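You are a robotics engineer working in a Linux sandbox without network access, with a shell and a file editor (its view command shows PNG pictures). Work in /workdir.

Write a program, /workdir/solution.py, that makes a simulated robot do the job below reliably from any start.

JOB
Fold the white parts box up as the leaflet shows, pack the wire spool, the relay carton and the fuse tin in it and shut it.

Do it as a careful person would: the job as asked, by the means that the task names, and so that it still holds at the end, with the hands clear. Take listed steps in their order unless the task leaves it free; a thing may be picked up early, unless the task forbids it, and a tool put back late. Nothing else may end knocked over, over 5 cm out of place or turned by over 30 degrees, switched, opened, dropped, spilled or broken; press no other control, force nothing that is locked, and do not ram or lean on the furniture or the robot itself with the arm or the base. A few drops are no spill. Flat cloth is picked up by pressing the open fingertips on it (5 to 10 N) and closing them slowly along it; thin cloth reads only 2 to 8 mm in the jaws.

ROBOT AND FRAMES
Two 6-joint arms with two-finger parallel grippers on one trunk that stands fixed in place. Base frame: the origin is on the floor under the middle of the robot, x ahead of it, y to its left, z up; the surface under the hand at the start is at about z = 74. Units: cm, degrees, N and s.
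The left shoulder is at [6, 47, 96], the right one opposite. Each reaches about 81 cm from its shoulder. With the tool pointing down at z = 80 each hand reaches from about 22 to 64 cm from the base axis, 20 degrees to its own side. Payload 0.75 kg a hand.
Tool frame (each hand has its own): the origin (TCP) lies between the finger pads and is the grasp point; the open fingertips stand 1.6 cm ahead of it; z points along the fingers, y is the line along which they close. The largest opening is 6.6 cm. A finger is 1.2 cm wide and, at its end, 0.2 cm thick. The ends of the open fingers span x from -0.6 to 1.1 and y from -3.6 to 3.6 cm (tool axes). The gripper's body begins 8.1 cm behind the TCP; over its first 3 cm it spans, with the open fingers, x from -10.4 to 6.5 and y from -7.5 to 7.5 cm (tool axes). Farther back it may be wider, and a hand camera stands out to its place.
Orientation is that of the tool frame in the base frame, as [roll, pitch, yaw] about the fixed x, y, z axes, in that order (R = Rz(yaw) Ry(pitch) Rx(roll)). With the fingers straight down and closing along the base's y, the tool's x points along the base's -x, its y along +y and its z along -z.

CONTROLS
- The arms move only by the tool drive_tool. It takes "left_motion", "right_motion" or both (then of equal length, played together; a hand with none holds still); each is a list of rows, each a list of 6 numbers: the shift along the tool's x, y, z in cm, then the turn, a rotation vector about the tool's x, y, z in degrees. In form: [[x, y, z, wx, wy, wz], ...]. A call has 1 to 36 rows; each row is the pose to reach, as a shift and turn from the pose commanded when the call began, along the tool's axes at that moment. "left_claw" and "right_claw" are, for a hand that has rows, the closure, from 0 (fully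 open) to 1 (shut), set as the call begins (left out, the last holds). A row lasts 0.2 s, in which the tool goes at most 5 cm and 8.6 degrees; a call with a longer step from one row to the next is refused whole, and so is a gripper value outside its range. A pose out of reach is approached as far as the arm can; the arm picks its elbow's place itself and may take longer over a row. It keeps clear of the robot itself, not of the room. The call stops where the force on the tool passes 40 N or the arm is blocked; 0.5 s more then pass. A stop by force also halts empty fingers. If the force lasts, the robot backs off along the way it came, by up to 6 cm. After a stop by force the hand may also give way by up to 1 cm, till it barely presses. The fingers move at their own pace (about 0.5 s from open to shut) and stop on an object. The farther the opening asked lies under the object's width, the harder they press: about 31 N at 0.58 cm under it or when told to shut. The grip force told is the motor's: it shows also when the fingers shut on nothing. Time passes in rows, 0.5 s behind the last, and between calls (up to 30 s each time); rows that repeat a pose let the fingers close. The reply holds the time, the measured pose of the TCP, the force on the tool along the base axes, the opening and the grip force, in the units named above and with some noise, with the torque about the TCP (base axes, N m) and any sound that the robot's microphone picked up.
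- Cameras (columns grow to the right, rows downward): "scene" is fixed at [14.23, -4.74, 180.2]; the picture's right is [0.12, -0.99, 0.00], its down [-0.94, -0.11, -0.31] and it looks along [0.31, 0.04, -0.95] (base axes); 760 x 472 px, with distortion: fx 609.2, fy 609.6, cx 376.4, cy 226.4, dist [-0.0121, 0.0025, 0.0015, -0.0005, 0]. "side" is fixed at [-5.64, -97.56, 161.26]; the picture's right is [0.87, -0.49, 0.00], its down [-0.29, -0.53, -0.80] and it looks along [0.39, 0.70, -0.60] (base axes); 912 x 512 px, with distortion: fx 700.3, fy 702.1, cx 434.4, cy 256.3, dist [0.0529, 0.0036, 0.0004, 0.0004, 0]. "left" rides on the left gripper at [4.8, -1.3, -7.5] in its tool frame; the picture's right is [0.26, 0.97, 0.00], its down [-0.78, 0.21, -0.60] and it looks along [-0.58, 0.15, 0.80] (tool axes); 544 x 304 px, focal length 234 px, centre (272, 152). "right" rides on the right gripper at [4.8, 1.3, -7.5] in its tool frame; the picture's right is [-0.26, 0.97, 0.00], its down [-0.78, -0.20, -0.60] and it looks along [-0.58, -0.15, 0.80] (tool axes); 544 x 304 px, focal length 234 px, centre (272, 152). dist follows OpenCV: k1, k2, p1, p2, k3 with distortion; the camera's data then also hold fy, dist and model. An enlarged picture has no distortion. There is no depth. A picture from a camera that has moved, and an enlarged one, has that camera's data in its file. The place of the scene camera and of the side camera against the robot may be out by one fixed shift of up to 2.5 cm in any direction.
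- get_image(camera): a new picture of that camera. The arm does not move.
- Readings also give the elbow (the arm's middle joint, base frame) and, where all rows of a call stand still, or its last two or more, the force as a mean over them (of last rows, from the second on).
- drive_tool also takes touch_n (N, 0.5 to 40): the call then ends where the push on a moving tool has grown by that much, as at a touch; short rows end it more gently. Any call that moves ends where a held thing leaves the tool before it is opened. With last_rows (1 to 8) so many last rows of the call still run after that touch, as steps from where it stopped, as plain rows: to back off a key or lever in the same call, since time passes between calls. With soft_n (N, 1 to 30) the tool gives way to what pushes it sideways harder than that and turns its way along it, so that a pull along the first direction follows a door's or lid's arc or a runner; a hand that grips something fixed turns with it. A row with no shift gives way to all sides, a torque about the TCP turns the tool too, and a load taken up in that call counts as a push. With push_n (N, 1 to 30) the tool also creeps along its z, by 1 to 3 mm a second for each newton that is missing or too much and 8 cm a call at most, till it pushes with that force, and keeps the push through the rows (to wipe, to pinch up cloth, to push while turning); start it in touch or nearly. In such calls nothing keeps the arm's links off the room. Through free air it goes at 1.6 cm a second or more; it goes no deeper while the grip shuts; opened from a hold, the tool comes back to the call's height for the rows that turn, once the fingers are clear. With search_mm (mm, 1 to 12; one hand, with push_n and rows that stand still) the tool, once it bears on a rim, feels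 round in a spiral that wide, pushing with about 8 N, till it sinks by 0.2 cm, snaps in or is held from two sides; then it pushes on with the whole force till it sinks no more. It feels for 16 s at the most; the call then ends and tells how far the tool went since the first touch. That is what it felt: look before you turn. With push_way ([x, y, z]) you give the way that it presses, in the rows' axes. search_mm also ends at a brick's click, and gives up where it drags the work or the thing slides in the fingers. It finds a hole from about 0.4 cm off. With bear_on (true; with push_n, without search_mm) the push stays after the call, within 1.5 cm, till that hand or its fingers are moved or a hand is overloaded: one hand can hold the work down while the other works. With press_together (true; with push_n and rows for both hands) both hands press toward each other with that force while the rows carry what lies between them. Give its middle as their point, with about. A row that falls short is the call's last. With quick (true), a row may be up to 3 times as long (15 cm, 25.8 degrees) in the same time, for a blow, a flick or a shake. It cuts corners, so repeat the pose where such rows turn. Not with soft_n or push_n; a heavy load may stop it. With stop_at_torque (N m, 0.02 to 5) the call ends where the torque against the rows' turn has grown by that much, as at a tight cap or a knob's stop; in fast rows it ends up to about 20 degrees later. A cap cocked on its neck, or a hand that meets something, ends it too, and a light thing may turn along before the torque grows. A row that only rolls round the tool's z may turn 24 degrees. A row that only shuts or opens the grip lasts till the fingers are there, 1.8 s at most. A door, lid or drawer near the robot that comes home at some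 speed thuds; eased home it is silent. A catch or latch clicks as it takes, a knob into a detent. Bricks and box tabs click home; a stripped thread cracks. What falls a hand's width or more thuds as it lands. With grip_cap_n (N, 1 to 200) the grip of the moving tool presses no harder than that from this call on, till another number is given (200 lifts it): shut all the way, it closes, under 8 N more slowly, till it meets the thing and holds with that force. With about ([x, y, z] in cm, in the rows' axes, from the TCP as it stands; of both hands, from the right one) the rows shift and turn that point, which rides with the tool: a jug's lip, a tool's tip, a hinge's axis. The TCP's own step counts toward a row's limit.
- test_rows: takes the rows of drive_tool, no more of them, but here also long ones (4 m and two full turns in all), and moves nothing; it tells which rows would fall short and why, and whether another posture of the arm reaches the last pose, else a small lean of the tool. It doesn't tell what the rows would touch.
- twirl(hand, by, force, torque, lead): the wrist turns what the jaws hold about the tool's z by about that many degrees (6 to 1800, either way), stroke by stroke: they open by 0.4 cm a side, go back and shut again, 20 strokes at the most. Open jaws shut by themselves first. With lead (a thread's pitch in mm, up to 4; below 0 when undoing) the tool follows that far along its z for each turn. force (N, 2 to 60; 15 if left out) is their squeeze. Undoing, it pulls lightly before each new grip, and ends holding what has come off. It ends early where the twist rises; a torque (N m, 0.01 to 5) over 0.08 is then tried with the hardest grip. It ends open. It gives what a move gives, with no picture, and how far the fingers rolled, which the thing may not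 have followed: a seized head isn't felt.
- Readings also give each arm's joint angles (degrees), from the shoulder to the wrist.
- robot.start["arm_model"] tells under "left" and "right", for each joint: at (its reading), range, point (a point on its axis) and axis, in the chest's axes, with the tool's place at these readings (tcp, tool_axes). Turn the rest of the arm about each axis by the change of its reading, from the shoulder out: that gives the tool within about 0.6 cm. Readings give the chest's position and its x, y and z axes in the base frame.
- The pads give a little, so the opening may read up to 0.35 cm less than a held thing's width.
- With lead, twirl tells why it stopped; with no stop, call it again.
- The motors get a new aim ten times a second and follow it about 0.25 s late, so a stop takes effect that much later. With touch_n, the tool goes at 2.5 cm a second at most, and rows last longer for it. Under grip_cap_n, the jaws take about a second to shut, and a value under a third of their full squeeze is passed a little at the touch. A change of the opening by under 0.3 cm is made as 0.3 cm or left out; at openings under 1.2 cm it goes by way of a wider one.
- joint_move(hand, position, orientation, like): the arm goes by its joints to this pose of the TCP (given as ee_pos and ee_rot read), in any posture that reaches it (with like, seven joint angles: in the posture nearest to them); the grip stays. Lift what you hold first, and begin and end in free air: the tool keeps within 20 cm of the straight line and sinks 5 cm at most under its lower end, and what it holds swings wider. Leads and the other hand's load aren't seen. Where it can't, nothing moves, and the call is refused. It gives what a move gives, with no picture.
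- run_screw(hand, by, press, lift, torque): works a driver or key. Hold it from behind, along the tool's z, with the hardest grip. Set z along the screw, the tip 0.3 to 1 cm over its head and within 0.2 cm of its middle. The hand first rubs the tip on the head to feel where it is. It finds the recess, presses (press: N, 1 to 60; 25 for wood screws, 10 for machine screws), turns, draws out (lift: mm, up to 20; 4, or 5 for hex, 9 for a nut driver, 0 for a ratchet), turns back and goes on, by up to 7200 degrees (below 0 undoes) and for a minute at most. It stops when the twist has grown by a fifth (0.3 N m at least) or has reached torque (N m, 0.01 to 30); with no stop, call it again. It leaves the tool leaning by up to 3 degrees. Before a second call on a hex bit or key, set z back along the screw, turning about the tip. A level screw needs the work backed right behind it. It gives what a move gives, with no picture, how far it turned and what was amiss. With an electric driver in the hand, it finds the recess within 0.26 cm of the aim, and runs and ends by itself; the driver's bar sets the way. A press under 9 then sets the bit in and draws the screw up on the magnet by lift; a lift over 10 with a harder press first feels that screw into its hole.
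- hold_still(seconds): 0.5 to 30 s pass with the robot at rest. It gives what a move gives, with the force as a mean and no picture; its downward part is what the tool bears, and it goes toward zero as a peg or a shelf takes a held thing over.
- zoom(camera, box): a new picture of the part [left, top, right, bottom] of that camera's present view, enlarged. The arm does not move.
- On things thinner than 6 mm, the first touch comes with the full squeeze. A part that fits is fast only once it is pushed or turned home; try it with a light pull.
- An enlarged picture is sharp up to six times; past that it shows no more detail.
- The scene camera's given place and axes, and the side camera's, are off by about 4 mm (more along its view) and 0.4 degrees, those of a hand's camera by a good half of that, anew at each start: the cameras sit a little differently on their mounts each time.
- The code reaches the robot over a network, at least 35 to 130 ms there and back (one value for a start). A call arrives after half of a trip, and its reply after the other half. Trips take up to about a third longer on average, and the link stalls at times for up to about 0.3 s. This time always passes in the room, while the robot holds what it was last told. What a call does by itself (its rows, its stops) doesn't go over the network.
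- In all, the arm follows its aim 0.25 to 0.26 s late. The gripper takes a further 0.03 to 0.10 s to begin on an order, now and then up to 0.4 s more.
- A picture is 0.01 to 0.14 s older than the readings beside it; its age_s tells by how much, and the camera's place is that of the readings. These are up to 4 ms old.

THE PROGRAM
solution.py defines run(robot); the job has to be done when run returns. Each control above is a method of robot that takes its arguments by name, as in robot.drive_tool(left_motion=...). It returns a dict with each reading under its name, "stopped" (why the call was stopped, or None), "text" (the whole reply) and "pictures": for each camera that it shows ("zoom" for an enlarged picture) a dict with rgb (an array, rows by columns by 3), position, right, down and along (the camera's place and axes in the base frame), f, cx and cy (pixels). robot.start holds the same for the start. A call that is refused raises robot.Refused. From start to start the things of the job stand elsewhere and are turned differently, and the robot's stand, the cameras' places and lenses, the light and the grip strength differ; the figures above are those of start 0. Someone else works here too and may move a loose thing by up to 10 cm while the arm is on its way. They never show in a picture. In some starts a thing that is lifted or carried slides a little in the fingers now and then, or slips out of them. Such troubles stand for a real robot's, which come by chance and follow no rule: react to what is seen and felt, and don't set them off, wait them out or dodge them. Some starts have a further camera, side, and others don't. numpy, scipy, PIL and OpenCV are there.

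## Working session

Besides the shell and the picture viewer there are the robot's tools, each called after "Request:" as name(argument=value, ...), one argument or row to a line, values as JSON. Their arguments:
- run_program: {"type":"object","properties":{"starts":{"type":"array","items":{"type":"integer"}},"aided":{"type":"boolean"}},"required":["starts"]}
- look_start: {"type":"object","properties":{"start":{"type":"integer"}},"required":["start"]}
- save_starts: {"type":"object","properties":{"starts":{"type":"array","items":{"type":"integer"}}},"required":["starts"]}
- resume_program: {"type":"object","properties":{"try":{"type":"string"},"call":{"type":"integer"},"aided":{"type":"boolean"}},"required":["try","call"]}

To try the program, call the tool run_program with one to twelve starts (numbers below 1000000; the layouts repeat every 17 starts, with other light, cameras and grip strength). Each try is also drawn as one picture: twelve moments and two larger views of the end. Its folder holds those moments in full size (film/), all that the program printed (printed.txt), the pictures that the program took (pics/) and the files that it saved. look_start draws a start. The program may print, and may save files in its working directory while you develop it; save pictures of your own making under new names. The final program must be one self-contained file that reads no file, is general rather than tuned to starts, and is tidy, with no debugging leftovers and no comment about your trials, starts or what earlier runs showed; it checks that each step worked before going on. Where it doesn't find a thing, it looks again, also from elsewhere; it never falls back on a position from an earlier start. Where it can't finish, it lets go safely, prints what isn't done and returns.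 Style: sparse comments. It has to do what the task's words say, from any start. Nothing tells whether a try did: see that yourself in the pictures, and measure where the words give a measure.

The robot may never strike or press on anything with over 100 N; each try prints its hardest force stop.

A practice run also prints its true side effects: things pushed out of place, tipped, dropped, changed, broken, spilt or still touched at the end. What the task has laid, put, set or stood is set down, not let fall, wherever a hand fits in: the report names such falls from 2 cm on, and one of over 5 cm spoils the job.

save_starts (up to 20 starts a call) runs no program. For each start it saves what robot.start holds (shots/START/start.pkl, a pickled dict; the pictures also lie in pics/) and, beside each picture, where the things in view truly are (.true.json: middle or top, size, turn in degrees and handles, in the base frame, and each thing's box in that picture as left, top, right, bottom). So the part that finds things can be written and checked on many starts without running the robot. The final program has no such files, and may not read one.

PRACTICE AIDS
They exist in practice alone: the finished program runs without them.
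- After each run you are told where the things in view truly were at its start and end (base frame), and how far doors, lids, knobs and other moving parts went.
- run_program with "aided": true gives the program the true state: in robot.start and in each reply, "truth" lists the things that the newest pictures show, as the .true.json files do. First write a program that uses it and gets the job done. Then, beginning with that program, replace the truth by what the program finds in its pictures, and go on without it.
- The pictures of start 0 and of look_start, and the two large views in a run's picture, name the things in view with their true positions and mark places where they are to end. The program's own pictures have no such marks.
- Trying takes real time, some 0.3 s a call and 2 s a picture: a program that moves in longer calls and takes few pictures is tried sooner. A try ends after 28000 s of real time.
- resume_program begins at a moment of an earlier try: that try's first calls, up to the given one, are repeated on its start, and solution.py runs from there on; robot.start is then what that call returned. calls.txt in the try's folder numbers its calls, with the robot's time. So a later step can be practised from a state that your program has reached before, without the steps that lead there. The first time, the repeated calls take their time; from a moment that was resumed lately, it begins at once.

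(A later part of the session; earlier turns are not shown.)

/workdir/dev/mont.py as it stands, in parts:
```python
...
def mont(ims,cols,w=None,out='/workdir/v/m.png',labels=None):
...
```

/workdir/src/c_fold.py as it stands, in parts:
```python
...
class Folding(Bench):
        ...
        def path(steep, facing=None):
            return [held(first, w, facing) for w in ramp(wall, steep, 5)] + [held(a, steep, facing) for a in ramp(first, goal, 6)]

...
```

Request:
run_program(
  starts=[69,70,71,72,73,74,75,76,77,78,79,80],
)

```text
start 69: the program ran to its end; ended at 1230 s after 482 calls; force stops 0; side effects: none; picture: runs/064_start69/film.png
truly, at the start (base frame, cm): white parts box middle [33.2, 9.9, 74.1], turned -142.0 degrees; wire spool middle [54.4, 38.8, 74.9], turned 175.0 degrees; white parts box inside top [33.3, 9.8, 74.3], turned -142.0 degrees; relay carton middle [26.2, -30.8, 74.9], turned -39.0 degrees; fuse tin middle [40.7, -38.1, 74.8], turned -72.0 degrees; white parts box front wall middle [26.8, 18.1, 74.1], turned to -0.0 degrees (shut 90.0, open 0.0); white parts box left side middle [42.1, 16.9, 74.1], turned to -0.0 degrees (shut 90.0, open 0.0); white parts box back wall middle [39.5, 1.8, 74.1], turned to -0.0 degrees (shut 90.0, open 0.0); white parts box right side middle [24.2, 3.0, 74.1], turned to -0.0 degrees (shut 90.0, open 0.0); white parts box wall top middle [25.0, 20.4, 74.1], turned to -0.0 degrees (shut 90.0, open 0.0); white parts box left front ear middle [35.8, 25.0, 74.1], turned to -0.0 degrees (shut 90.0, open 0.0); white parts box left back ear middle [48.4, 8.8, 74.1], turned to 0.0 degrees (shut 90.0, open 0.0); white parts box right front ear middle [17.9, 11.1, 74.1], turned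 to -0.0 degrees (shut 90.0, open 0.0); white parts box inner wall middle [23.2, 22.8, 74.1], turned to -0.0 degrees (shut 90.0, open 0.0); white parts box right back ear middle [30.5, -5.1, 74.1], turned to 0.0 degrees (shut 90.0, open 0.0); white parts box lid middle [45.5, -6.0, 74.1], turned to 0.0 degrees (shut 90.0, open 0.0)
truly, at the end (base frame, cm): white parts box middle [37.2, -2.8, 74.1], turned -179.0 degrees; wire spool middle [37.0, -5.9, 75.2], turned -172.0 degrees; white parts box inside top [37.2, -2.9, 74.3], turned -179.0 degrees; relay carton middle [40.1, -0.3, 75.2], turned 91.0 degrees; fuse tin middle [33.8, -0.3, 75.1], turned 92.0 degrees
truly, parts that move: white parts box front wall turns from 90 (shut) to 0 (open) degrees: -0 at the start, -0.2 to 90.6 on the way, 89.5 at the end; white parts box left side turns from 90 (shut) to 0 (open) degrees: -0 at the start, -0 to 143.7 on the way, 89.4 at the end; white parts box back wall turns from 90 (shut) to 0 (open) degrees: -0 at the start, -0.9 to 90.5 on the way, 87.7 at the end; white parts box right side turns from 90 (shut) to 0 (open) degrees: -0 at the start, -0 to 147.2 on the way, 89.4 at the end; white parts box wall top turns from 90 (shut) to 0 (open) degrees: -0 at the start, -0 to 86.4 on the way, 85.7 at the end; white parts box left front ear turns from 90 (shut) to 0 (open) degrees: -0 at the start, -20.8 to 149.5 on the way, 89.6 at the end; white parts box left back ear turns from 90 (shut) to 0 (open) degrees: 0 at the start, -20.7 to 154 on the way, 89.5 at the end; white parts box right front ear turns from 90 (shut) to 0 (open) degrees: -0 at the start, -29.1 to 146.9 on the way, 89.6 at the end
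The box is folded, packed and shut.

start 70: the program ran to its end; ended at 1291 s after 521 calls; force stops 2, the hardest at 44 N; side effects: none; picture: runs/064_start70/film.png
truly, at the start (base frame, cm): white parts box middle [38.8, -8.7, 74.1], turned 14.0 degrees; wire spool middle [36.4, 41.0, 74.9], turned 26.0 degrees; white parts box inside top [38.8, -8.5, 74.3], turned 14.0 degrees; relay carton middle [58.1, -28.0, 74.9], turned -153.0 degrees; fuse tin middle [38.9, -44.9, 74.8], turned -76.0 degrees; white parts box lid middle [34.0, 10.9, 74.1], turned to 0.0 degrees (shut 90.0, open 0.0); white parts box back wall middle [36.4, 1.4, 74.1], turned to -0.0 degrees (shut 90.0, open 0.0); white parts box inner wall middle [42.7, -24.5, 74.1], turned to -0.0 degrees (shut 90.0, open 0.0); white parts box wall top middle [42.0, -21.6, 74.1], turned to -0.0 degrees (shut 90.0, open 0.0); white parts box left lid wing middle [24.0, 8.8, 74.1], turned to 0.0 degrees (shut 90.0, open 0.0); white parts box left front ear middle [30.3, -21.3, 74.1], turned to -0.0 degrees (shut 90.0, open 0.0); white parts box front wall middle [41.3, -18.7, 74.1], turned to -0.0 degrees (shut 90.0, open 0.0); white parts box lid flap middle [31.8, 19.9, 74.1], turned to 0.0 degrees (shut 90.0, open 0.0); white parts box right lid wing middle [43.9, 13.6, 74.1], turned to 0.0 degrees (shut 90.0, open 0.0); white parts box left back ear middle [25.4, -1.4, 74.1], turned to 0.0 degrees (shut 90.0, open 0.0); white parts box right back ear middle [47.4, 4.0, 74.1], turned to 0.0 degrees (shut 90.0, open 0.0)
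truly, at the end (base frame, cm): white parts box middle [35.8, 2.8, 74.1], turned -1.0 degrees; wire spool middle [35.6, -0.1, 75.2], turned 79.0 degrees; white parts box inside top [35.8, 3.0, 74.3], turned -1.0 degrees; relay carton middle [38.6, 5.8, 75.2], turned -91.0 degrees; fuse tin middle [32.3, 5.6, 75.1], turned -91.0 degrees
truly, parts that move: white parts box lid turns from 90 (shut) to 0 (open) degrees: 0 at the start, -3 to 92 on the way, 92 at the end; white parts box back wall turns from 90 (shut) to 0 (open) degrees: -0 at the start, -1.3 to 90.5 on the way, 89.9 at the end; white parts box inner wall turns from 90 (shut) to 0 (open) degrees: -0 at the start, -0 to 124.7 on the way, 93.2 at the end; white parts box wall top turns from 90 (shut) to 0 (open) degrees: -0 at the start, -0 to 89 on the way, 86 at the end; white parts box left lid wing turns from 90 (shut) to 0 (open) degrees: 0 at the start, 0 to 166.3 on the way, 99.6 at the end; white parts box left front ear turns from 90 (shut) to 0 (open) degrees: -0 at the start, -35.1 to 147.8 on the way, 89.6 at the end; white parts box front wall turns from 90 (shut) to 0 (open) degrees: -0 at the start, -0.3 to 90.6 on the way, 89.5 at the end; white parts box lid flap turns from 90 (shut) to 0 (open) degrees: 0 at the start, -30 to 111.5 on the way, 88.2 at the end
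Trying again: the move was stopped: stopped in row 1 (left hand): the force on the tool passed its limit at 44 N (the readings are from after the stop); the commanded pose is now the measured one.
Trying again: the move was stopped: stopped in row 31 (right hand): the force on the tool passed its limit at 40 N (the readings are from after the stop); the commanded pose is now the measured one.
The box is folded, packed and shut.

start 71: the program ran to its end; ended at 1223 s after 510 calls; force stops 0; side effects: none; picture: runs/064_start71/film.png
truly, at the start (base frame, cm): white parts box middle [46.5, 7.3, 74.1], turned 170.0 degrees; wire spool middle [26.8, 26.4, 74.9], turned -37.0 degrees; white parts box inside top [46.5, 7.1, 74.3], turned 170.0 degrees; relay carton middle [26.6, -33.4, 74.9], turned 44.0 degrees; fuse tin middle [44.4, -33.8, 74.8], turned 91.0 degrees; white parts box lid flap middle [41.5, -21.7, 74.1], turned to 0.0 degrees (shut 90.0, open 0.0); white parts box lid middle [43.1, -12.5, 74.1], turned to 0.0 degrees (shut 90.0, open 0.0); white parts box right lid wing middle [32.9, -11.1, 74.1], turned to 0.0 degrees (shut 90.0, open 0.0); white parts box left lid wing middle [53.1, -14.6, 74.1], turned to 0.0 degrees (shut 90.0, open 0.0); white parts box back wall middle [44.8, -2.9, 74.1], turned to -0.0 degrees (shut 90.0, open 0.0); white parts box right back ear middle [33.6, -0.9, 74.1], turned to 0.0 degrees (shut 90.0, open 0.0); white parts box right side middle [35.4, 9.3, 74.1], turned to -0.0 degrees (shut 90.0, open 0.0); white parts box left back ear middle [55.9, -4.7, 74.1], turned to 0.0 degrees (shut 90.0, open 0.0); white parts box right front ear middle [37.2, 19.3, 74.1], turned to -0.0 degrees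 (shut 90.0, open 0.0); white parts box left side middle [57.7, 5.4, 74.1], turned to -0.0 degrees (shut 90.0, open 0.0); white parts box front wall middle [48.3, 17.5, 74.1], turned to -0.0 degrees (shut 90.0, open 0.0)
truly, at the end (base frame, cm): white parts box middle [37.5, -2.2, 74.1], turned -178.0 degrees; wire spool middle [37.3, -5.4, 75.2], turned -48.0 degrees; white parts box inside top [37.5, -2.3, 74.3], turned -178.0 degrees; relay carton middle [40.4, -0.1, 75.2], turned 93.0 degrees; fuse tin middle [34.0, 0.0, 75.1], turned 92.0 degrees
truly, parts that move: white parts box lid flap turns from 90 (shut) to 0 (open) degrees: 0 at the start, -29.4 to 111.8 on the way, 90.1 at the end; white parts box lid turns from 90 (shut) to 0 (open) degrees: 0 at the start, -1 to 89.8 on the way, 89.8 at the end; white parts box right lid wing turns from 90 (shut) to 0 (open) degrees: 0 at the start, -0.1 to 167.3 on the way, 100.2 at the end; white parts box left lid wing turns from 90 (shut) to 0 (open) degrees: 0 at the start, -0.2 to 169.4 on the way, 101.2 at the end; white parts box back wall turns from 90 (shut) to 0 (open) degrees: -0 at the start, -1.2 to 90.5 on the way, 89.2 at the end; white parts box right back ear turns from 90 (shut) to 0 (open) degrees: 0 at the start, -37.4 to 147.7 on the way, 89.6 at the end; white parts box right side turns from 90 (shut) to 0 (open) degrees: -0 at the start, -0 to 149.1 on the way, 89.4 at the end; white parts box left back ear turns from 90 (shut) to 0 (open) degrees: 0 at the start, -14.9 to 150.2 on the way, 89.6 at the end
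Trying again: the move was stopped: stopped in row 6 (left hand): the held thing left the tool; the commanded pose is now the measured one.
The box is folded, packed and shut.

start 72: the program ran to its end; ended at 1202 s after 491 calls; force stops 0; side effects: none; picture: runs/064_start72/film.png
truly, at the start (base frame, cm): white parts box middle [42.5, 4.4, 74.1], turned -22.0 degrees; wire spool middle [30.6, 35.7, 74.9], turned -29.0 degrees; white parts box inside top [42.6, 4.5, 74.3], turned -22.0 degrees; relay carton middle [54.7, -31.4, 74.9], turned 170.0 degrees; fuse tin middle [42.1, -27.3, 74.8], turned 91.0 degrees; white parts box inner wall middle [36.5, -10.7, 74.1], turned to -0.0 degrees (shut 90.0, open 0.0); white parts box wall top middle [37.6, -8.0, 74.1], turned to -0.0 degrees (shut 90.0, open 0.0); white parts box front wall middle [38.7, -5.2, 74.1], turned to -0.0 degrees (shut 90.0, open 0.0); white parts box left front ear middle [28.2, -1.0, 74.1], turned to -0.0 degrees (shut 90.0, open 0.0); white parts box left side middle [32.0, 8.5, 74.1], turned to -0.0 degrees (shut 90.0, open 0.0); white parts box left back ear middle [35.7, 18.1, 74.1], turned to 0.0 degrees (shut 90.0, open 0.0); white parts box right front ear middle [49.2, -9.3, 74.1], turned to -0.0 degrees (shut 90.0, open 0.0); white parts box back wall middle [46.3, 14.0, 74.1], turned to -0.0 degrees (shut 90.0, open 0.0); white parts box left lid wing middle [40.5, 27.2, 74.1], turned to 0.0 degrees (shut 90.0, open 0.0); white parts box lid middle [49.9, 23.1, 74.1], turned to 0.0 degrees (shut 90.0, open 0.0); white parts box right side middle [53.0, 0.2, 74.1], turned to -0.0 degrees (shut 90.0, open 0.0)
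truly, at the end (base frame, cm): white parts box middle [37.5, 2.5, 74.1], turned -1.0 degrees; wire spool middle [36.8, -0.4, 75.2], turned -30.0 degrees; white parts box inside top [37.5, 2.6, 74.3], turned -1.0 degrees; relay carton middle [40.6, 5.4, 75.2], turned 90.0 degrees; fuse tin middle [34.2, 5.2, 75.1], turned -91.0 degrees
truly, parts that move: white parts box inner wall turns from 90 (shut) to 0 (open) degrees: -0 at the start, -0 to 124.9 on the way, 90.9 at the end; white parts box wall top turns from 90 (shut) to 0 (open) degrees: -0 at the start, -0 to 91.6 on the way, 88.3 at the end; white parts box front wall turns from 90 (shut) to 0 (open) degrees: -0 at the start, -0.2 to 90.6 on the way, 89.5 at the end; white parts box left front ear turns from 90 (shut) to 0 (open) degrees: -0 at the start, -46.4 to 148.1 on the way, 89.6 at the end; white parts box left side turns from 90 (shut) to 0 (open) degrees: -0 at the start, -0 to 151.3 on the way, 89.4 at the end; white parts box left back ear turns from 90 (shut) to 0 (open) degrees: 0 at the start, -46.4 to 149.9 on the way, 89.5 at the end; white parts box right front ear turns from 90 (shut) to 0 (open) degrees: -0 at the start, -17.2 to 147.7 on the way, 89.6 at the end; white parts box back wall turns from 90 (shut) to 0 (open) degrees: -0 at the start, -1.2 to 90.5 on the way, 87.7 at the end
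The box is folded, packed and shut.

start 73: the program ran to its end; ended at 1227 s after 498 calls; force stops 0; side effects: none; picture: runs/064_start73/film.png
truly, at the start (base frame, cm): white parts box middle [43.4, 15.7, 74.1], turned -157.0 degrees; wire spool middle [50.7, 42.8, 74.9], turned 169.0 degrees; white parts box inside top [43.4, 15.5, 74.3], turned -157.0 degrees; relay carton middle [50.8, -29.6, 74.9], turned 57.0 degrees; fuse tin middle [65.4, -20.6, 74.8], turned -118.0 degrees; white parts box front wall middle [39.3, 25.2, 74.1], turned to -0.0 degrees (shut 90.0, open 0.0); white parts box wall top middle [38.1, 27.9, 74.1], turned to -0.0 degrees (shut 90.0, open 0.0); white parts box inner wall middle [37.0, 30.6, 74.1], turned to -0.0 degrees (shut 90.0, open 0.0); white parts box left front ear middle [49.7, 29.5, 74.1], turned to -0.0 degrees (shut 90.0, open 0.0); white parts box right lid wing middle [42.0, -7.2, 74.1], turned to 0.0 degrees (shut 90.0, open 0.0); white parts box right back ear middle [37.0, 1.8, 74.1], turned to 0.0 degrees (shut 90.0, open 0.0); white parts box left side middle [53.8, 20.1, 74.1], turned to -0.0 degrees (shut 90.0, open 0.0); white parts box right front ear middle [29.0, 20.6, 74.1], turned to -0.0 degrees (shut 90.0, open 0.0); white parts box right side middle [33.0, 11.2, 74.1], turned to -0.0 degrees (shut 90.0, open 0.0); white parts box lid middle [51.3, -2.8, 74.1], turned to 0.0 degrees (shut 90.0, open 0.0); white parts box back wall middle [47.4, 6.2, 74.1], turned to -0.0 degrees (shut 90.0, open 0.0)
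truly, at the end (base frame, cm): white parts box middle [37.0, -2.0, 74.1], turned -178.0 degrees; wire spool middle [36.7, -5.6, 75.2], turned 174.0 degrees; white parts box inside top [37.0, -2.2, 74.3], turned -178.0 degrees; relay carton middle [39.8, 0.0, 75.2], turned -88.0 degrees; fuse tin middle [33.5, -0.3, 75.1], turned 92.0 degrees
truly, parts that move: white parts box front wall turns from 90 (shut) to 0 (open) degrees: -0 at the start, -0.3 to 90.5 on the way, 89.5 at the end; white parts box wall top turns from 90 (shut) to 0 (open) degrees: -0 at the start, -0 to 87.1 on the way, 85.3 at the end; white parts box inner wall turns from 90 (shut) to 0 (open) degrees: -0 at the start, -0 to 123.9 on the way, 93.9 at the end; white parts box left front ear turns from 90 (shut) to 0 (open) degrees: -0 at the start, -14.3 to 148.1 on the way, 89.6 at the end; white parts box right lid wing turns from 90 (shut) to 0 (open) degrees: 0 at the start, -0.2 to 165.9 on the way, 99.4 at the end; white parts box right back ear turns from 90 (shut) to 0 (open) degrees: 0 at the start, -33.8 to 149.9 on the way, 89.5 at the end; white parts box left side turns from 90 (shut) to 0 (open) degrees: -0 at the start, -0 to 141.5 on the way, 89.4 at the end; white parts box right front ear turns from 90 (shut) to 0 (open) degrees: -0 at the start, -33.8 to 147.7 on the way, 89.6 at the end
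The box is folded, packed and shut.

start 74: the program ran to its end; ended at 1196 s after 482 calls; force stops 0; side effects: none; picture: runs/064_start74/film.png
truly, at the start (base frame, cm): white parts box middle [41.3, 2.3, 74.1], turned -164.0 degrees; wire spool middle [48.2, 32.7, 74.9], turned 70.0 degrees; white parts box inside top [41.4, 2.2, 74.3], turned -164.0 degrees; relay carton middle [33.4, -30.1, 74.9], turned -161.0 degrees; fuse tin middle [32.7, -38.5, 74.8], turned -175.0 degrees; white parts box front wall middle [38.5, 12.3, 74.1], turned to -0.0 degrees (shut 90.0, open 0.0); white parts box right front ear middle [27.6, 9.1, 74.1], turned to -0.0 degrees (shut 90.0, open 0.0); white parts box wall top middle [37.7, 15.1, 74.1], turned to -0.0 degrees (shut 90.0, open 0.0); white parts box inner wall middle [36.9, 18.0, 74.1], turned to -0.0 degrees (shut 90.0, open 0.0); white parts box right side middle [30.4, -0.7, 74.1], turned to -0.0 degrees (shut 90.0, open 0.0); white parts box left front ear middle [49.4, 15.3, 74.1], turned to -0.0 degrees (shut 90.0, open 0.0); white parts box right back ear middle [33.2, -10.6, 74.1], turned to 0.0 degrees (shut 90.0, open 0.0); white parts box right lid wing middle [37.0, -20.1, 74.1], turned to 0.0 degrees (shut 90.0, open 0.0); white parts box left side middle [52.2, 5.4, 74.1], turned to -0.0 degrees (shut 90.0, open 0.0); white parts box back wall middle [44.1, -7.6, 74.1], turned to -0.0 degrees (shut 90.0, open 0.0); white parts box lid middle [46.8, -17.0, 74.1], turned to 0.0 degrees (shut 90.0, open 0.0)
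truly, at the end (base frame, cm): white parts box middle [37.4, -2.8, 74.1], turned -179.0 degrees; wire spool middle [37.2, -6.4, 75.2], turned 66.0 degrees; white parts box inside top [37.4, -2.9, 74.3], turned -179.0 degrees; relay carton middle [40.5, -0.5, 75.2], turned -89.0 degrees; fuse tin middle [34.0, -0.7, 75.1], turned 92.0 degrees
truly, parts that move: white parts box front wall turns from 90 (shut) to 0 (open) degrees: -0 at the start, -0.3 to 90.5 on the way, 89.5 at the end; white parts box right front ear turns from 90 (shut) to 0 (open) degrees: -0 at the start, -29.1 to 147.5 on the way, 89.6 at the end; white parts box wall top turns from 90 (shut) to 0 (open) degrees: -0 at the start, -0 to 88.3 on the way, 86 at the end; white parts box inner wall turns from 90 (shut) to 0 (open) degrees: -0 at the start, -0 to 125.7 on the way, 93.2 at the end; white parts box right side turns from 90 (shut) to 0 (open) degrees: -0 at the start, -0 to 147.2 on the way, 89.6 at the end; white parts box left front ear turns from 90 (shut) to 0 (open) degrees: -0 at the start, -20.8 to 148.5 on the way, 89.6 at the end; white parts box right back ear turns from 90 (shut) to 0 (open) degrees: 0 at the start, -29 to 149.7 on the way, 89.5 at the end; white parts box right lid wing turns from 90 (shut) to 0 (open) degrees: 0 at the start, -0.1 to 168.4 on the way, 100.8 at the end
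The box is folded, packed and shut.

start 75: the program ran to its end; ended at 1077 s after 438 calls; force stops 0; side effects: none; picture: runs/064_start75/film.png
truly, at the start (base frame, cm): white parts box middle [46.0, -1.4, 74.1], turned 172.0 degrees; wire spool middle [38.2, 43.4, 74.9], turned 162.0 degrees; white parts box inside top [45.9, -1.6, 74.3], turned 172.0 degrees; relay carton middle [58.8, -34.5, 74.9], turned 71.0 degrees; fuse tin middle [65.6, -20.0, 74.8], turned 46.0 degrees; white parts box right front ear middle [36.2, 10.3, 74.1], turned to -0.0 degrees (shut 90.0, open 0.0); white parts box right side middle [34.8, 0.2, 74.1], turned to -0.0 degrees (shut 90.0, open 0.0); white parts box front wall middle [47.4, 8.8, 74.1], turned to -0.0 degrees (shut 90.0, open 0.0); white parts box wall top middle [47.9, 11.7, 74.1], turned to -0.0 degrees (shut 90.0, open 0.0); white parts box inner wall middle [48.3, 14.7, 74.1], turned to -0.0 degrees (shut 90.0, open 0.0); white parts box right back ear middle [33.3, -10.0, 74.1], turned to 0.0 degrees (shut 90.0, open 0.0); white parts box back wall middle [44.5, -11.7, 74.1], turned to -0.0 degrees (shut 90.0, open 0.0); white parts box left front ear middle [58.6, 7.1, 74.1], turned to -0.0 degrees (shut 90.0, open 0.0); white parts box left side middle [57.2, -3.1, 74.1], turned to -0.0 degrees (shut 90.0, open 0.0); white parts box right lid wing middle [32.9, -20.2, 74.1], turned to 0.0 degrees (shut 90.0, open 0.0); white parts box left back ear middle [55.7, -13.2, 74.1], turned to 0.0 degrees (shut 90.0, open 0.0)
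truly, at the end (base frame, cm): white parts box middle [38.0, -2.1, 74.1], turned -178.0 degrees; wire spool middle [37.9, -5.4, 75.2], turned 173.0 degrees; white parts box inside top [38.0, -2.3, 74.3], turned -178.0 degrees; relay carton middle [40.8, 0.3, 75.2], turned 92.0 degrees; fuse tin middle [34.2, 0.1, 75.1], turned 91.0 degrees
truly, parts that move: white parts box right front ear turns from 90 (shut) to 0 (open) degrees: -0 at the start, -37.3 to 147.9 on the way, 89.6 at the end; white parts box right side turns from 90 (shut) to 0 (open) degrees: -0 at the start, -0 to 149 on the way, 89.7 at the end; white parts box front wall turns from 90 (shut) to 0 (open) degrees: -0 at the start, -0.2 to 90.6 on the way, 89.5 at the end; white parts box wall top turns from 90 (shut) to 0 (open) degrees: -0 at the start, -0 to 88.7 on the way, 86.2 at the end; white parts box inner wall turns from 90 (shut) to 0 (open) degrees: -0 at the start, -0 to 125.7 on the way, 93 at the end; white parts box right back ear turns from 90 (shut) to 0 (open) degrees: 0 at the start, -37.2 to 149.7 on the way, 89.6 at the end; white parts box back wall turns from 90 (shut) to 0 (open) degrees: -0 at the start, -0.8 to 90.5 on the way, 89.6 at the end; white parts box left front ear turns from 90 (shut) to 0 (open) degrees: -0 at the start, -21.1 to 147.1 on the way, 89.6 at the end
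The box is folded, packed and shut.

start 76: the program ran to its end; ended at 1235 s after 515 calls; force stops 1, the hardest at 40 N; side effects: none; picture: runs/064_start76/film.png
truly, at the start (base frame, cm): white parts box middle [38.9, 2.6, 74.1], turned -152.0 degrees; wire spool middle [32.5, 34.1, 74.9], turned 35.0 degrees; white parts box inside top [39.0, 2.4, 74.3], turned -152.0 degrees; relay carton middle [34.8, -32.6, 74.9], turned -77.0 degrees; fuse tin middle [46.2, -38.2, 74.8], turned -31.0 degrees; white parts box right lid wing middle [39.6, -20.3, 74.1], turned to 0.0 degrees (shut 90.0, open 0.0); white parts box lid middle [48.4, -15.1, 74.1], turned to 0.0 degrees (shut 90.0, open 0.0); white parts box front wall middle [34.0, 11.7, 74.1], turned to -0.0 degrees (shut 90.0, open 0.0); white parts box wall top middle [32.6, 14.3, 74.1], turned to -0.0 degrees (shut 90.0, open 0.0); white parts box right back ear middle [33.8, -11.8, 74.1], turned to 0.0 degrees (shut 90.0, open 0.0); white parts box inner wall middle [31.2, 16.9, 74.1], turned to -0.0 degrees (shut 90.0, open 0.0); white parts box lid flap middle [52.8, -23.4, 74.1], turned to 0.0 degrees (shut 90.0, open 0.0); white parts box back wall middle [43.8, -6.5, 74.1], turned to -0.0 degrees (shut 90.0, open 0.0); white parts box right front ear middle [24.1, 6.3, 74.1], turned to -0.0 degrees (shut 90.0, open 0.0); white parts box left front ear middle [44.0, 17.0, 74.1], turned to -0.0 degrees (shut 90.0, open 0.0); white parts box right side middle [28.9, -2.8, 74.1], turned to -0.0 degrees (shut 90.0, open 0.0)
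truly, at the end (base frame, cm): white parts box middle [36.0, -2.7, 74.1], turned 180.0 degrees; wire spool middle [35.8, -6.0, 75.2], turned 35.0 degrees; white parts box inside top [36.0, -2.9, 74.3], turned 180.0 degrees; relay carton middle [39.0, -0.7, 75.2], turned 89.0 degrees; fuse tin middle [32.2, -0.5, 75.1], turned -90.0 degrees
truly, parts that move: white parts box right lid wing turns from 90 (shut) to 0 (open) degrees: 0 at the start, 0 to 166.8 on the way, 99.8 at the end; white parts box lid turns from 90 (shut) to 0 (open) degrees: 0 at the start, -4.3 to 91.4 on the way, 91.4 at the end; white parts box front wall turns from 90 (shut) to 0 (open) degrees: -0 at the start, -0.3 to 90.6 on the way, 89.5 at the end; white parts box wall top turns from 90 (shut) to 0 (open) degrees: -0 at the start, -0 to 85.6 on the way, 81.4 at the end; white parts box right back ear turns from 90 (shut) to 0 (open) degrees: 0 at the start, -33.6 to 150.2 on the way, 89.6 at the end; white parts box inner wall turns from 90 (shut) to 0 (open) degrees: -0 at the start, -0 to 125.5 on the way, 97.7 at the end; white parts box lid flap turns from 90 (shut) to 0 (open) degrees: 0 at the start, -30.1 to 111.4 on the way, 88.7 at the end; white parts box back wall turns from 90 (shut) to 0 (open) degrees: -0 at the start, -1.3 to 90.5 on the way, 89.7 at the end
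Trying again: the move was stopped: stopped in row 26 (left hand): the force on the tool passed its limit at 40 N (the readings are from after the stop); the commanded pose is now the measured one.
The box is folded, packed and shut.

start 77: the program ran to its end; ended at 1142 s after 473 calls; force stops 0; side effects: none; picture: runs/064_start77/film.png
truly, at the start (base frame, cm): white parts box middle [44.6, 11.5, 74.1], turned 165.0 degrees; wire spool middle [34.0, 36.5, 74.9], turned -87.0 degrees; white parts box inside top [44.5, 11.3, 74.3], turned 165.0 degrees; relay carton middle [38.7, -32.1, 74.9], turned 45.0 degrees; fuse tin middle [52.6, -30.0, 74.8], turned 52.0 degrees; white parts box lid flap middle [36.9, -17.0, 74.1], turned to 0.0 degrees (shut 90.0, open 0.0); white parts box right side middle [33.6, 14.4, 74.1], turned to -0.0 degrees (shut 90.0, open 0.0); white parts box lid middle [39.4, -7.9, 74.1], turned to 0.0 degrees (shut 90.0, open 0.0); white parts box right lid wing middle [29.4, -5.6, 74.1], turned to 0.0 degrees (shut 90.0, open 0.0); white parts box right front ear middle [36.3, 24.3, 74.1], turned to -0.0 degrees (shut 90.0, open 0.0); white parts box right back ear middle [31.0, 4.5, 74.1], turned to 0.0 degrees (shut 90.0, open 0.0); white parts box left lid wing middle [49.1, -10.9, 74.1], turned to 0.0 degrees (shut 90.0, open 0.0); white parts box back wall middle [41.9, 1.5, 74.1], turned to -0.0 degrees (shut 90.0, open 0.0); white parts box front wall middle [47.3, 21.5, 74.1], turned to -0.0 degrees (shut 90.0, open 0.0); white parts box wall top middle [48.0, 24.4, 74.1], turned to -0.0 degrees (shut 90.0, open 0.0); white parts box inner wall middle [48.8, 27.2, 74.1], turned to -0.0 degrees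 (shut 90.0, open 0.0)
truly, at the end (base frame, cm): white parts box middle [37.0, -2.4, 74.1], turned -179.0 degrees; wire spool middle [37.1, -5.6, 75.2], turned -71.0 degrees; white parts box inside top [37.0, -2.5, 74.3], turned -179.0 degrees; relay carton middle [39.9, 0.0, 75.2], turned 92.0 degrees; fuse tin middle [33.2, 0.3, 75.1], turned 91.0 degrees
truly, parts that move: white parts box lid flap turns from 90 (shut) to 0 (open) degrees: 0 at the start, -30 to 110.3 on the way, 87.8 at the end; white parts box right side turns from 90 (shut) to 0 (open) degrees: -0 at the start, -0 to 147 on the way, 89.5 at the end; white parts box lid turns from 90 (shut) to 0 (open) degrees: 0 at the start, -3.2 to 91.9 on the way, 91.9 at the end; white parts box right lid wing turns from 90 (shut) to 0 (open) degrees: 0 at the start, 0 to 162 on the way, 96.8 at the end; white parts box right front ear turns from 90 (shut) to 0 (open) degrees: -0 at the start, -28.2 to 147.7 on the way, 89.6 at the end; white parts box right back ear turns from 90 (shut) to 0 (open) degrees: 0 at the start, -28.1 to 149.3 on the way, 89.5 at the end; white parts box left lid wing turns from 90 (shut) to 0 (open) degrees: 0 at the start, -0.1 to 165.8 on the way, 98.5 at the end; white parts box back wall turns from 90 (shut) to 0 (open) degrees: -0 at the start, -1 to 90.5 on the way, 87.6 at the end
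The box is folded, packed and shut.

start 78: the program ran to its end; ended at 1447 s after 632 calls; force stops 0; side effects: none; picture: runs/064_start78/film.png
truly, at the start (base frame, cm): white parts box middle [44.1, 5.5, 74.1], turned 142.0 degrees; wire spool middle [44.9, 34.0, 74.9], turned 123.0 degrees; white parts box inside top [44.0, 5.3, 74.3], turned 142.0 degrees; relay carton middle [36.0, -32.2, 74.9], turned -89.0 degrees; fuse tin middle [52.8, -27.8, 74.8], turned -84.0 degrees; white parts box right side middle [35.2, 12.4, 74.1], turned to -0.0 degrees (shut 90.0, open 0.0); white parts box right front ear middle [41.5, 20.5, 74.1], turned to -0.0 degrees (shut 90.0, open 0.0); white parts box front wall middle [50.5, 13.6, 74.1], turned to -0.0 degrees (shut 90.0, open 0.0); white parts box wall top middle [52.3, 16.0, 74.1], turned to -0.0 degrees (shut 90.0, open 0.0); white parts box right back ear middle [28.9, 4.3, 74.1], turned to 0.0 degrees (shut 90.0, open 0.0); white parts box inner wall middle [54.1, 18.3, 74.1], turned to -0.0 degrees (shut 90.0, open 0.0); white parts box back wall middle [37.8, -2.7, 74.1], turned to -0.0 degrees (shut 90.0, open 0.0); white parts box left side middle [53.0, -1.5, 74.1], turned to -0.0 degrees (shut 90.0, open 0.0); white parts box left front ear middle [59.3, 6.6, 74.1], turned to -0.0 degrees (shut 90.0, open 0.0); white parts box lid middle [31.7, -10.4, 74.1], turned to 0.0 degrees (shut 90.0, open 0.0); white parts box lid flap middle [26.0, -17.8, 74.1], turned to 0.0 degrees (shut 90.0, open 0.0)
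truly, at the end (base frame, cm): white parts box middle [37.3, -2.7, 74.1], turned -179.0 degrees; wire spool middle [36.9, -5.7, 75.2], turned 133.0 degrees; white parts box inside top [37.3, -2.8, 74.3], turned -179.0 degrees; relay carton middle [40.3, -0.3, 75.2], turned 91.0 degrees; fuse tin middle [33.6, -0.5, 75.1], turned -89.0 degrees
truly, parts that move: white parts box right side turns from 90 (shut) to 0 (open) degrees: -0 at the start, -0 to 151.5 on the way, 90 at the end; white parts box right front ear turns from 90 (shut) to 0 (open) degrees: -0 at the start, -47.1 to 146.5 on the way, 89.6 at the end; white parts box front wall turns from 90 (shut) to 0 (open) degrees: -0 at the start, -0.3 to 90.6 on the way, 89.5 at the end; white parts box wall top turns from 90 (shut) to 0 (open) degrees: -0 at the start, -0 to 90.9 on the way, 88.2 at the end; white parts box right back ear turns from 90 (shut) to 0 (open) degrees: 0 at the start, -47 to 149.4 on the way, 89.5 at the end; white parts box inner wall turns from 90 (shut) to 0 (open) degrees: -0 at the start, -0 to 125.5 on the way, 91 at the end; white parts box back wall turns from 90 (shut) to 0 (open) degrees: -0 at the start, -0.9 to 90.5 on the way, 87.7 at the end; white parts box left side turns from 90 (shut) to 0 (open) degrees: -0 at the start, -0 to 142.8 on the way, 89.4 at the end
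Trying again: the fuse tin was not grasped well.
Trying again: the side could not be picked up.
Trying again: the side could not be picked up.
The box is folded, packed and shut.

start 79: the program ran to its end; ended at 1158 s after 466 calls; force stops 0; side effects: none; picture: runs/064_start79/film.png
truly, at the start (base frame, cm): white parts box middle [38.0, 6.2, 74.1], turned -156.0 degrees; wire spool middle [51.5, 46.2, 74.9], turned 62.0 degrees; white parts box inside top [38.1, 6.0, 74.3], turned -156.0 degrees; relay carton middle [51.2, -39.6, 74.9], turned 133.0 degrees; fuse tin middle [60.4, -32.9, 74.8], turned 64.0 degrees; white parts box right lid wing middle [36.9, -16.7, 74.1], turned to 0.0 degrees (shut 90.0, open 0.0); white parts box lid middle [46.1, -12.2, 74.1], turned to 0.0 degrees (shut 90.0, open 0.0); white parts box right back ear middle [31.8, -7.8, 74.1], turned to 0.0 degrees (shut 90.0, open 0.0); white parts box lid flap middle [49.9, -20.8, 74.1], turned to 0.0 degrees (shut 90.0, open 0.0); white parts box back wall middle [42.2, -3.3, 74.1], turned to -0.0 degrees (shut 90.0, open 0.0); white parts box front wall middle [33.8, 15.6, 74.1], turned to -0.0 degrees (shut 90.0, open 0.0); white parts box wall top middle [32.6, 18.3, 74.1], turned to -0.0 degrees (shut 90.0, open 0.0); white parts box inner wall middle [31.4, 21.0, 74.1], turned to -0.0 degrees (shut 90.0, open 0.0); white parts box right front ear middle [23.5, 11.0, 74.1], turned to -0.0 degrees (shut 90.0, open 0.0); white parts box right side middle [27.7, 1.6, 74.1], turned to -0.0 degrees (shut 90.0, open 0.0); white parts box left lid wing middle [55.6, -8.4, 74.1], turned to 0.0 degrees (shut 90.0, open 0.0)
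truly, at the end (base frame, cm): white parts box middle [37.1, -2.6, 74.1], turned -179.0 degrees; wire spool middle [37.0, -6.1, 75.2], turned 19.0 degrees; white parts box inside top [37.1, -2.8, 74.3], turned -179.0 degrees; relay carton middle [39.8, -0.5, 75.2], turned 92.0 degrees; fuse tin middle [33.9, -0.8, 75.1], turned 91.0 degrees
truly, parts that move: white parts box right lid wing turns from 90 (shut) to 0 (open) degrees: 0 at the start, 0 to 166.9 on the way, 99.8 at the end; white parts box lid turns from 90 (shut) to 0 (open) degrees: 0 at the start, -2.3 to 93.7 on the way, 93.7 at the end; white parts box right back ear turns from 90 (shut) to 0 (open) degrees: 0 at the start, -30 to 149.1 on the way, 89.5 at the end; white parts box lid flap turns from 90 (shut) to 0 (open) degrees: 0 at the start, -28.8 to 110.9 on the way, 86.1 at the end; white parts box back wall turns from 90 (shut) to 0 (open) degrees: -0 at the start, -1.3 to 90.5 on the way, 87.8 at the end; white parts box front wall turns from 90 (shut) to 0 (open) degrees: -0 at the start, -0.3 to 90.5 on the way, 89.5 at the end; white parts box wall top turns from 90 (shut) to 0 (open) degrees: -0 at the start, -0 to 90 on the way, 89 at the end; white parts box inner wall turns from 90 (shut) to 0 (open) degrees: -0 at the start, -0 to 125.4 on the way, 90.3 at the end
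The box is folded, packed and shut.

start 80: the program ran to its end; ended at 1316 s after 543 calls; force stops 0; side effects: none; picture: runs/064_start80/film.png
truly, at the start (base frame, cm): white parts box middle [39.7, -2.2, 74.1], turned -13.0 degrees; wire spool middle [35.5, 46.5, 74.9], turned -85.0 degrees; white parts box inside top [39.8, -2.0, 74.3], turned -13.0 degrees; relay carton middle [48.9, -31.9, 74.9], turned 145.0 degrees; fuse tin middle [38.4, -30.1, 74.8], turned -8.0 degrees; white parts box left back ear middle [31.0, 10.3, 74.1], turned to 0.0 degrees (shut 90.0, open 0.0); white parts box left lid wing middle [34.3, 20.0, 74.1], turned to 0.0 degrees (shut 90.0, open 0.0); white parts box back wall middle [42.0, 7.9, 74.1], turned to -0.0 degrees (shut 90.0, open 0.0); white parts box inner wall middle [36.1, -18.1, 74.1], turned to -0.0 degrees (shut 90.0, open 0.0); white parts box wall top middle [36.8, -15.2, 74.1], turned to -0.0 degrees (shut 90.0, open 0.0); white parts box left side middle [28.7, 0.3, 74.1], turned to -0.0 degrees (shut 90.0, open 0.0); white parts box lid middle [44.2, 17.4, 74.1], turned to 0.0 degrees (shut 90.0, open 0.0); white parts box front wall middle [37.4, -12.3, 74.1], turned to -0.0 degrees (shut 90.0, open 0.0); white parts box right front ear middle [48.5, -14.7, 74.1], turned to -0.0 degrees (shut 90.0, open 0.0); white parts box left front ear middle [26.4, -9.7, 74.1], turned to -0.0 degrees (shut 90.0, open 0.0); white parts box lid flap middle [46.3, 26.5, 74.1], turned to 0.0 degrees (shut 90.0, open 0.0)
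truly, at the end (base frame, cm): white parts box middle [37.1, 3.5, 74.1], turned -2.0 degrees; white parts box inside top [37.1, 3.7, 74.3], turned -2.0 degrees; relay carton middle [39.8, 6.3, 75.2], turned 89.0 degrees; fuse tin middle [33.4, 6.6, 75.1], turned 89.0 degrees; white parts box left back ear middle [31.6, 11.0, 76.8], turned to 89.5 degrees (shut 90.0, open 0.0)
truly, parts that move: white parts box left back ear turns from 90 (shut) to 0 (open) degrees: 0 at the start, -29.7 to 149.4 on the way, 89.5 at the end; white parts box left lid wing turns from 90 (shut) to 0 (open) degrees: 0 at the start, 0 to 168.1 on the way, 100.4 at the end; white parts box back wall turns from 90 (shut) to 0 (open) degrees: -0 at the start, -0.7 to 90.5 on the way, 87.7 at the end; white parts box inner wall turns from 90 (shut) to 0 (open) degrees: -0 at the start, -0 to 125 on the way, 95.5 at the end; white parts box wall top turns from 90 (shut) to 0 (open) degrees: -0 at the start, -0 to 88.7 on the way, 83.6 at the end; white parts box left side turns from 90 (shut) to 0 (open) degrees: -0 at the start, -0 to 147.3 on the way, 89.7 at the end; white parts box lid turns from 90 (shut) to 0 (open) degrees: 0 at the start, -0.6 to 93 on the way, 93 at the end; white parts box front wall turns from 90 (shut) to 0 (open) degrees: -0 at the start, -0.2 to 90.5 on the way, 89.5 at the end
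Trying again: the wing is not in the fingers.
Trying again: the wing is not in the fingers.
The box is folded, packed and shut.
```

```bash
cd /workdir; ls runs/064_start70 runs/064_start70/film; ls runs/064_start70/pics | wc -l; ls runs/064_start70/pics | tail -5; head -5 runs/064_start70/calls.txt | cut -c1-300; cmp solution.py /tmp/final_v1.py && echo same; cat dev/mont.py
```

```text
runs/064_start70:
calls.txt
film
film.png
pics
printed.txt
solution.py

runs/064_start70/film:
00_0s.png
01_40s.png
02_81s.png
03_144s.png
04_203s.png
05_290s.png
06_416s.png
07_582s.png
08_763s.png
09_958s.png
10_1123s.png
11_1291s.png
234
565_right.png
576_zoom.json
576_zoom.png
577_zoom.json
577_zoom.png
1 2.0 s joint_move
2 3.5 s joint_move
3 3.6 s get_image
4 13.2 s drive_tool
5 14.4 s hold_still
same
import cv2,numpy as np,sys,glob
def mont(ims,cols,w=None,out='/workdir/v/m.png',labels=None):
    ims=[cv2.imread(i) if isinstance(i,str) else i for i in ims]
    w=w or ims[0].shape[1]; h=int(w*0.622)
    o=[]
    for k,i in enumerate(ims):
        s=min(w/i.shape[1],h/i.shape[0]); j=cv2.resize(i,None,fx=s,fy=s,interpolation=cv2.INTER_AREA if s<1 else cv2.INTER_CUBIC); c=np.zeros((h,w,3),np.uint8); c[:j.shape[0],:j.shape[1]]=j[:h,:w]
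        if labels: cv2.putText(c,str(labels[k]),(4,16),0,0.5,(0,255,0),1)
        o.append(c)
    while len(o)%cols: o.append(o[0]*0)
    cv2.imwrite(out,np.vstack([np.hstack(o[r:r+cols]) for r in range(0,len(o),cols)]))
def gam(i,g): return (255*(i/255.)**g).astype(np.uint8)
if __name__=='__main__':
    run=glob.glob('/workdir/runs/'+(sys.argv[1] if '_' in sys.argv[1] else f'{int(sys.argv[1]):03d}_*'))[0]; cols=int(sys.argv[2]); w=int(sys.argv[3]); g=float(sys.argv[4])
    fs=sorted(glob.glob(run+'/pics/*.png'))
    if len(sys.argv)>5:
        sel=[]
        for a in sys.argv[5:]:
            if a.isdigit(): sel+=[f for f in fs if int(f.split('/')[-1].split('_')[0])==int(a)]
            elif '-' in a: lo,hi=map(int,a.split('-')); sel+=[f for f in fs if lo<=int(f.split('/')[-1].split('_')[0])<=hi]
            else: sel+=[f for f in fs if a in f.split('/')[-1] and not f.split('/')[-1].startswith('000')]
        fs=sel
    mont([gam(cv2.imread(f),g) for f in fs],cols,w,labels=[f.split('/')[-1][:-4] for f in fs])
```

View /workdir/runs/064_start80/film.png

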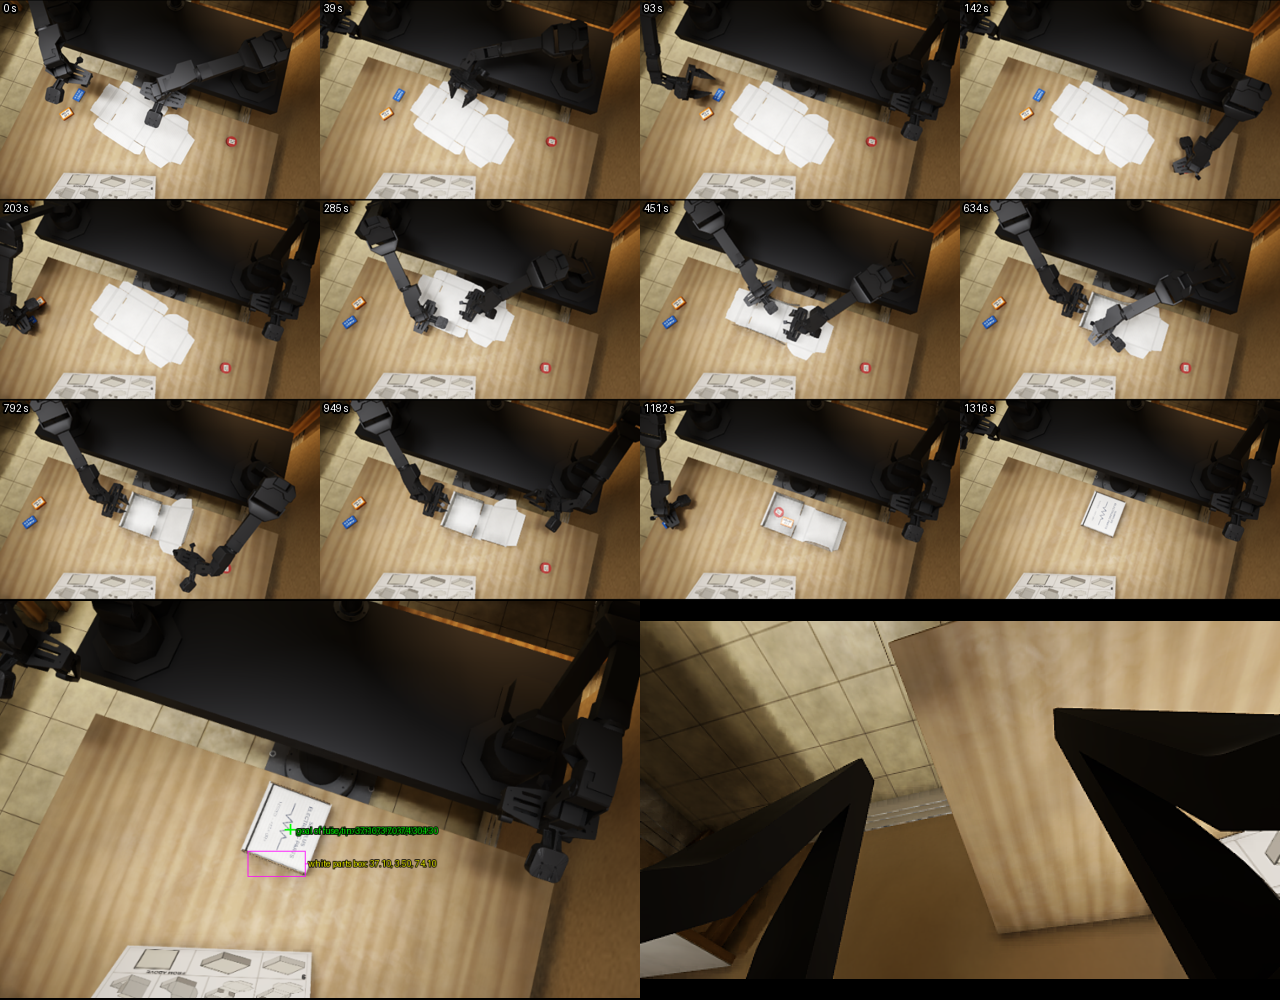

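```bash
cd /workdir; cat > dev/ends <<'E'
#!/usr/bin/env python3
"""ends RUN: the packed tray and the shut box of each start"""
import sys,glob,cv2
sys.path.insert(0,'/workdir/dev'); from mont import mont
ims=[];lab=[]
for d in sorted(sum((glob.glob(f'/workdir/runs/{r}*') for r in sys.argv[1:]),[])):
    z=sorted(glob.glob(d+'/pics/*_zoom.png'),key=lambda f:int(f.split('/')[-1].split('_')[0]))
    for f,c in ((z[-5],0.2),(z[-1],0)):
        i=cv2.imread(f); h,w=i.shape[:2]; ims.append(i[int(h*c/2):h-int(h*c/2),int(w*c):w-int(w*c)]); lab.append(d.split('_')[-1][5:]+' '+f.split('/')[-1][:3])
mont(ims,6,300,labels=lab)
E
chmod +x dev/ends; dev/ends 064
```

```text
(no output)
```

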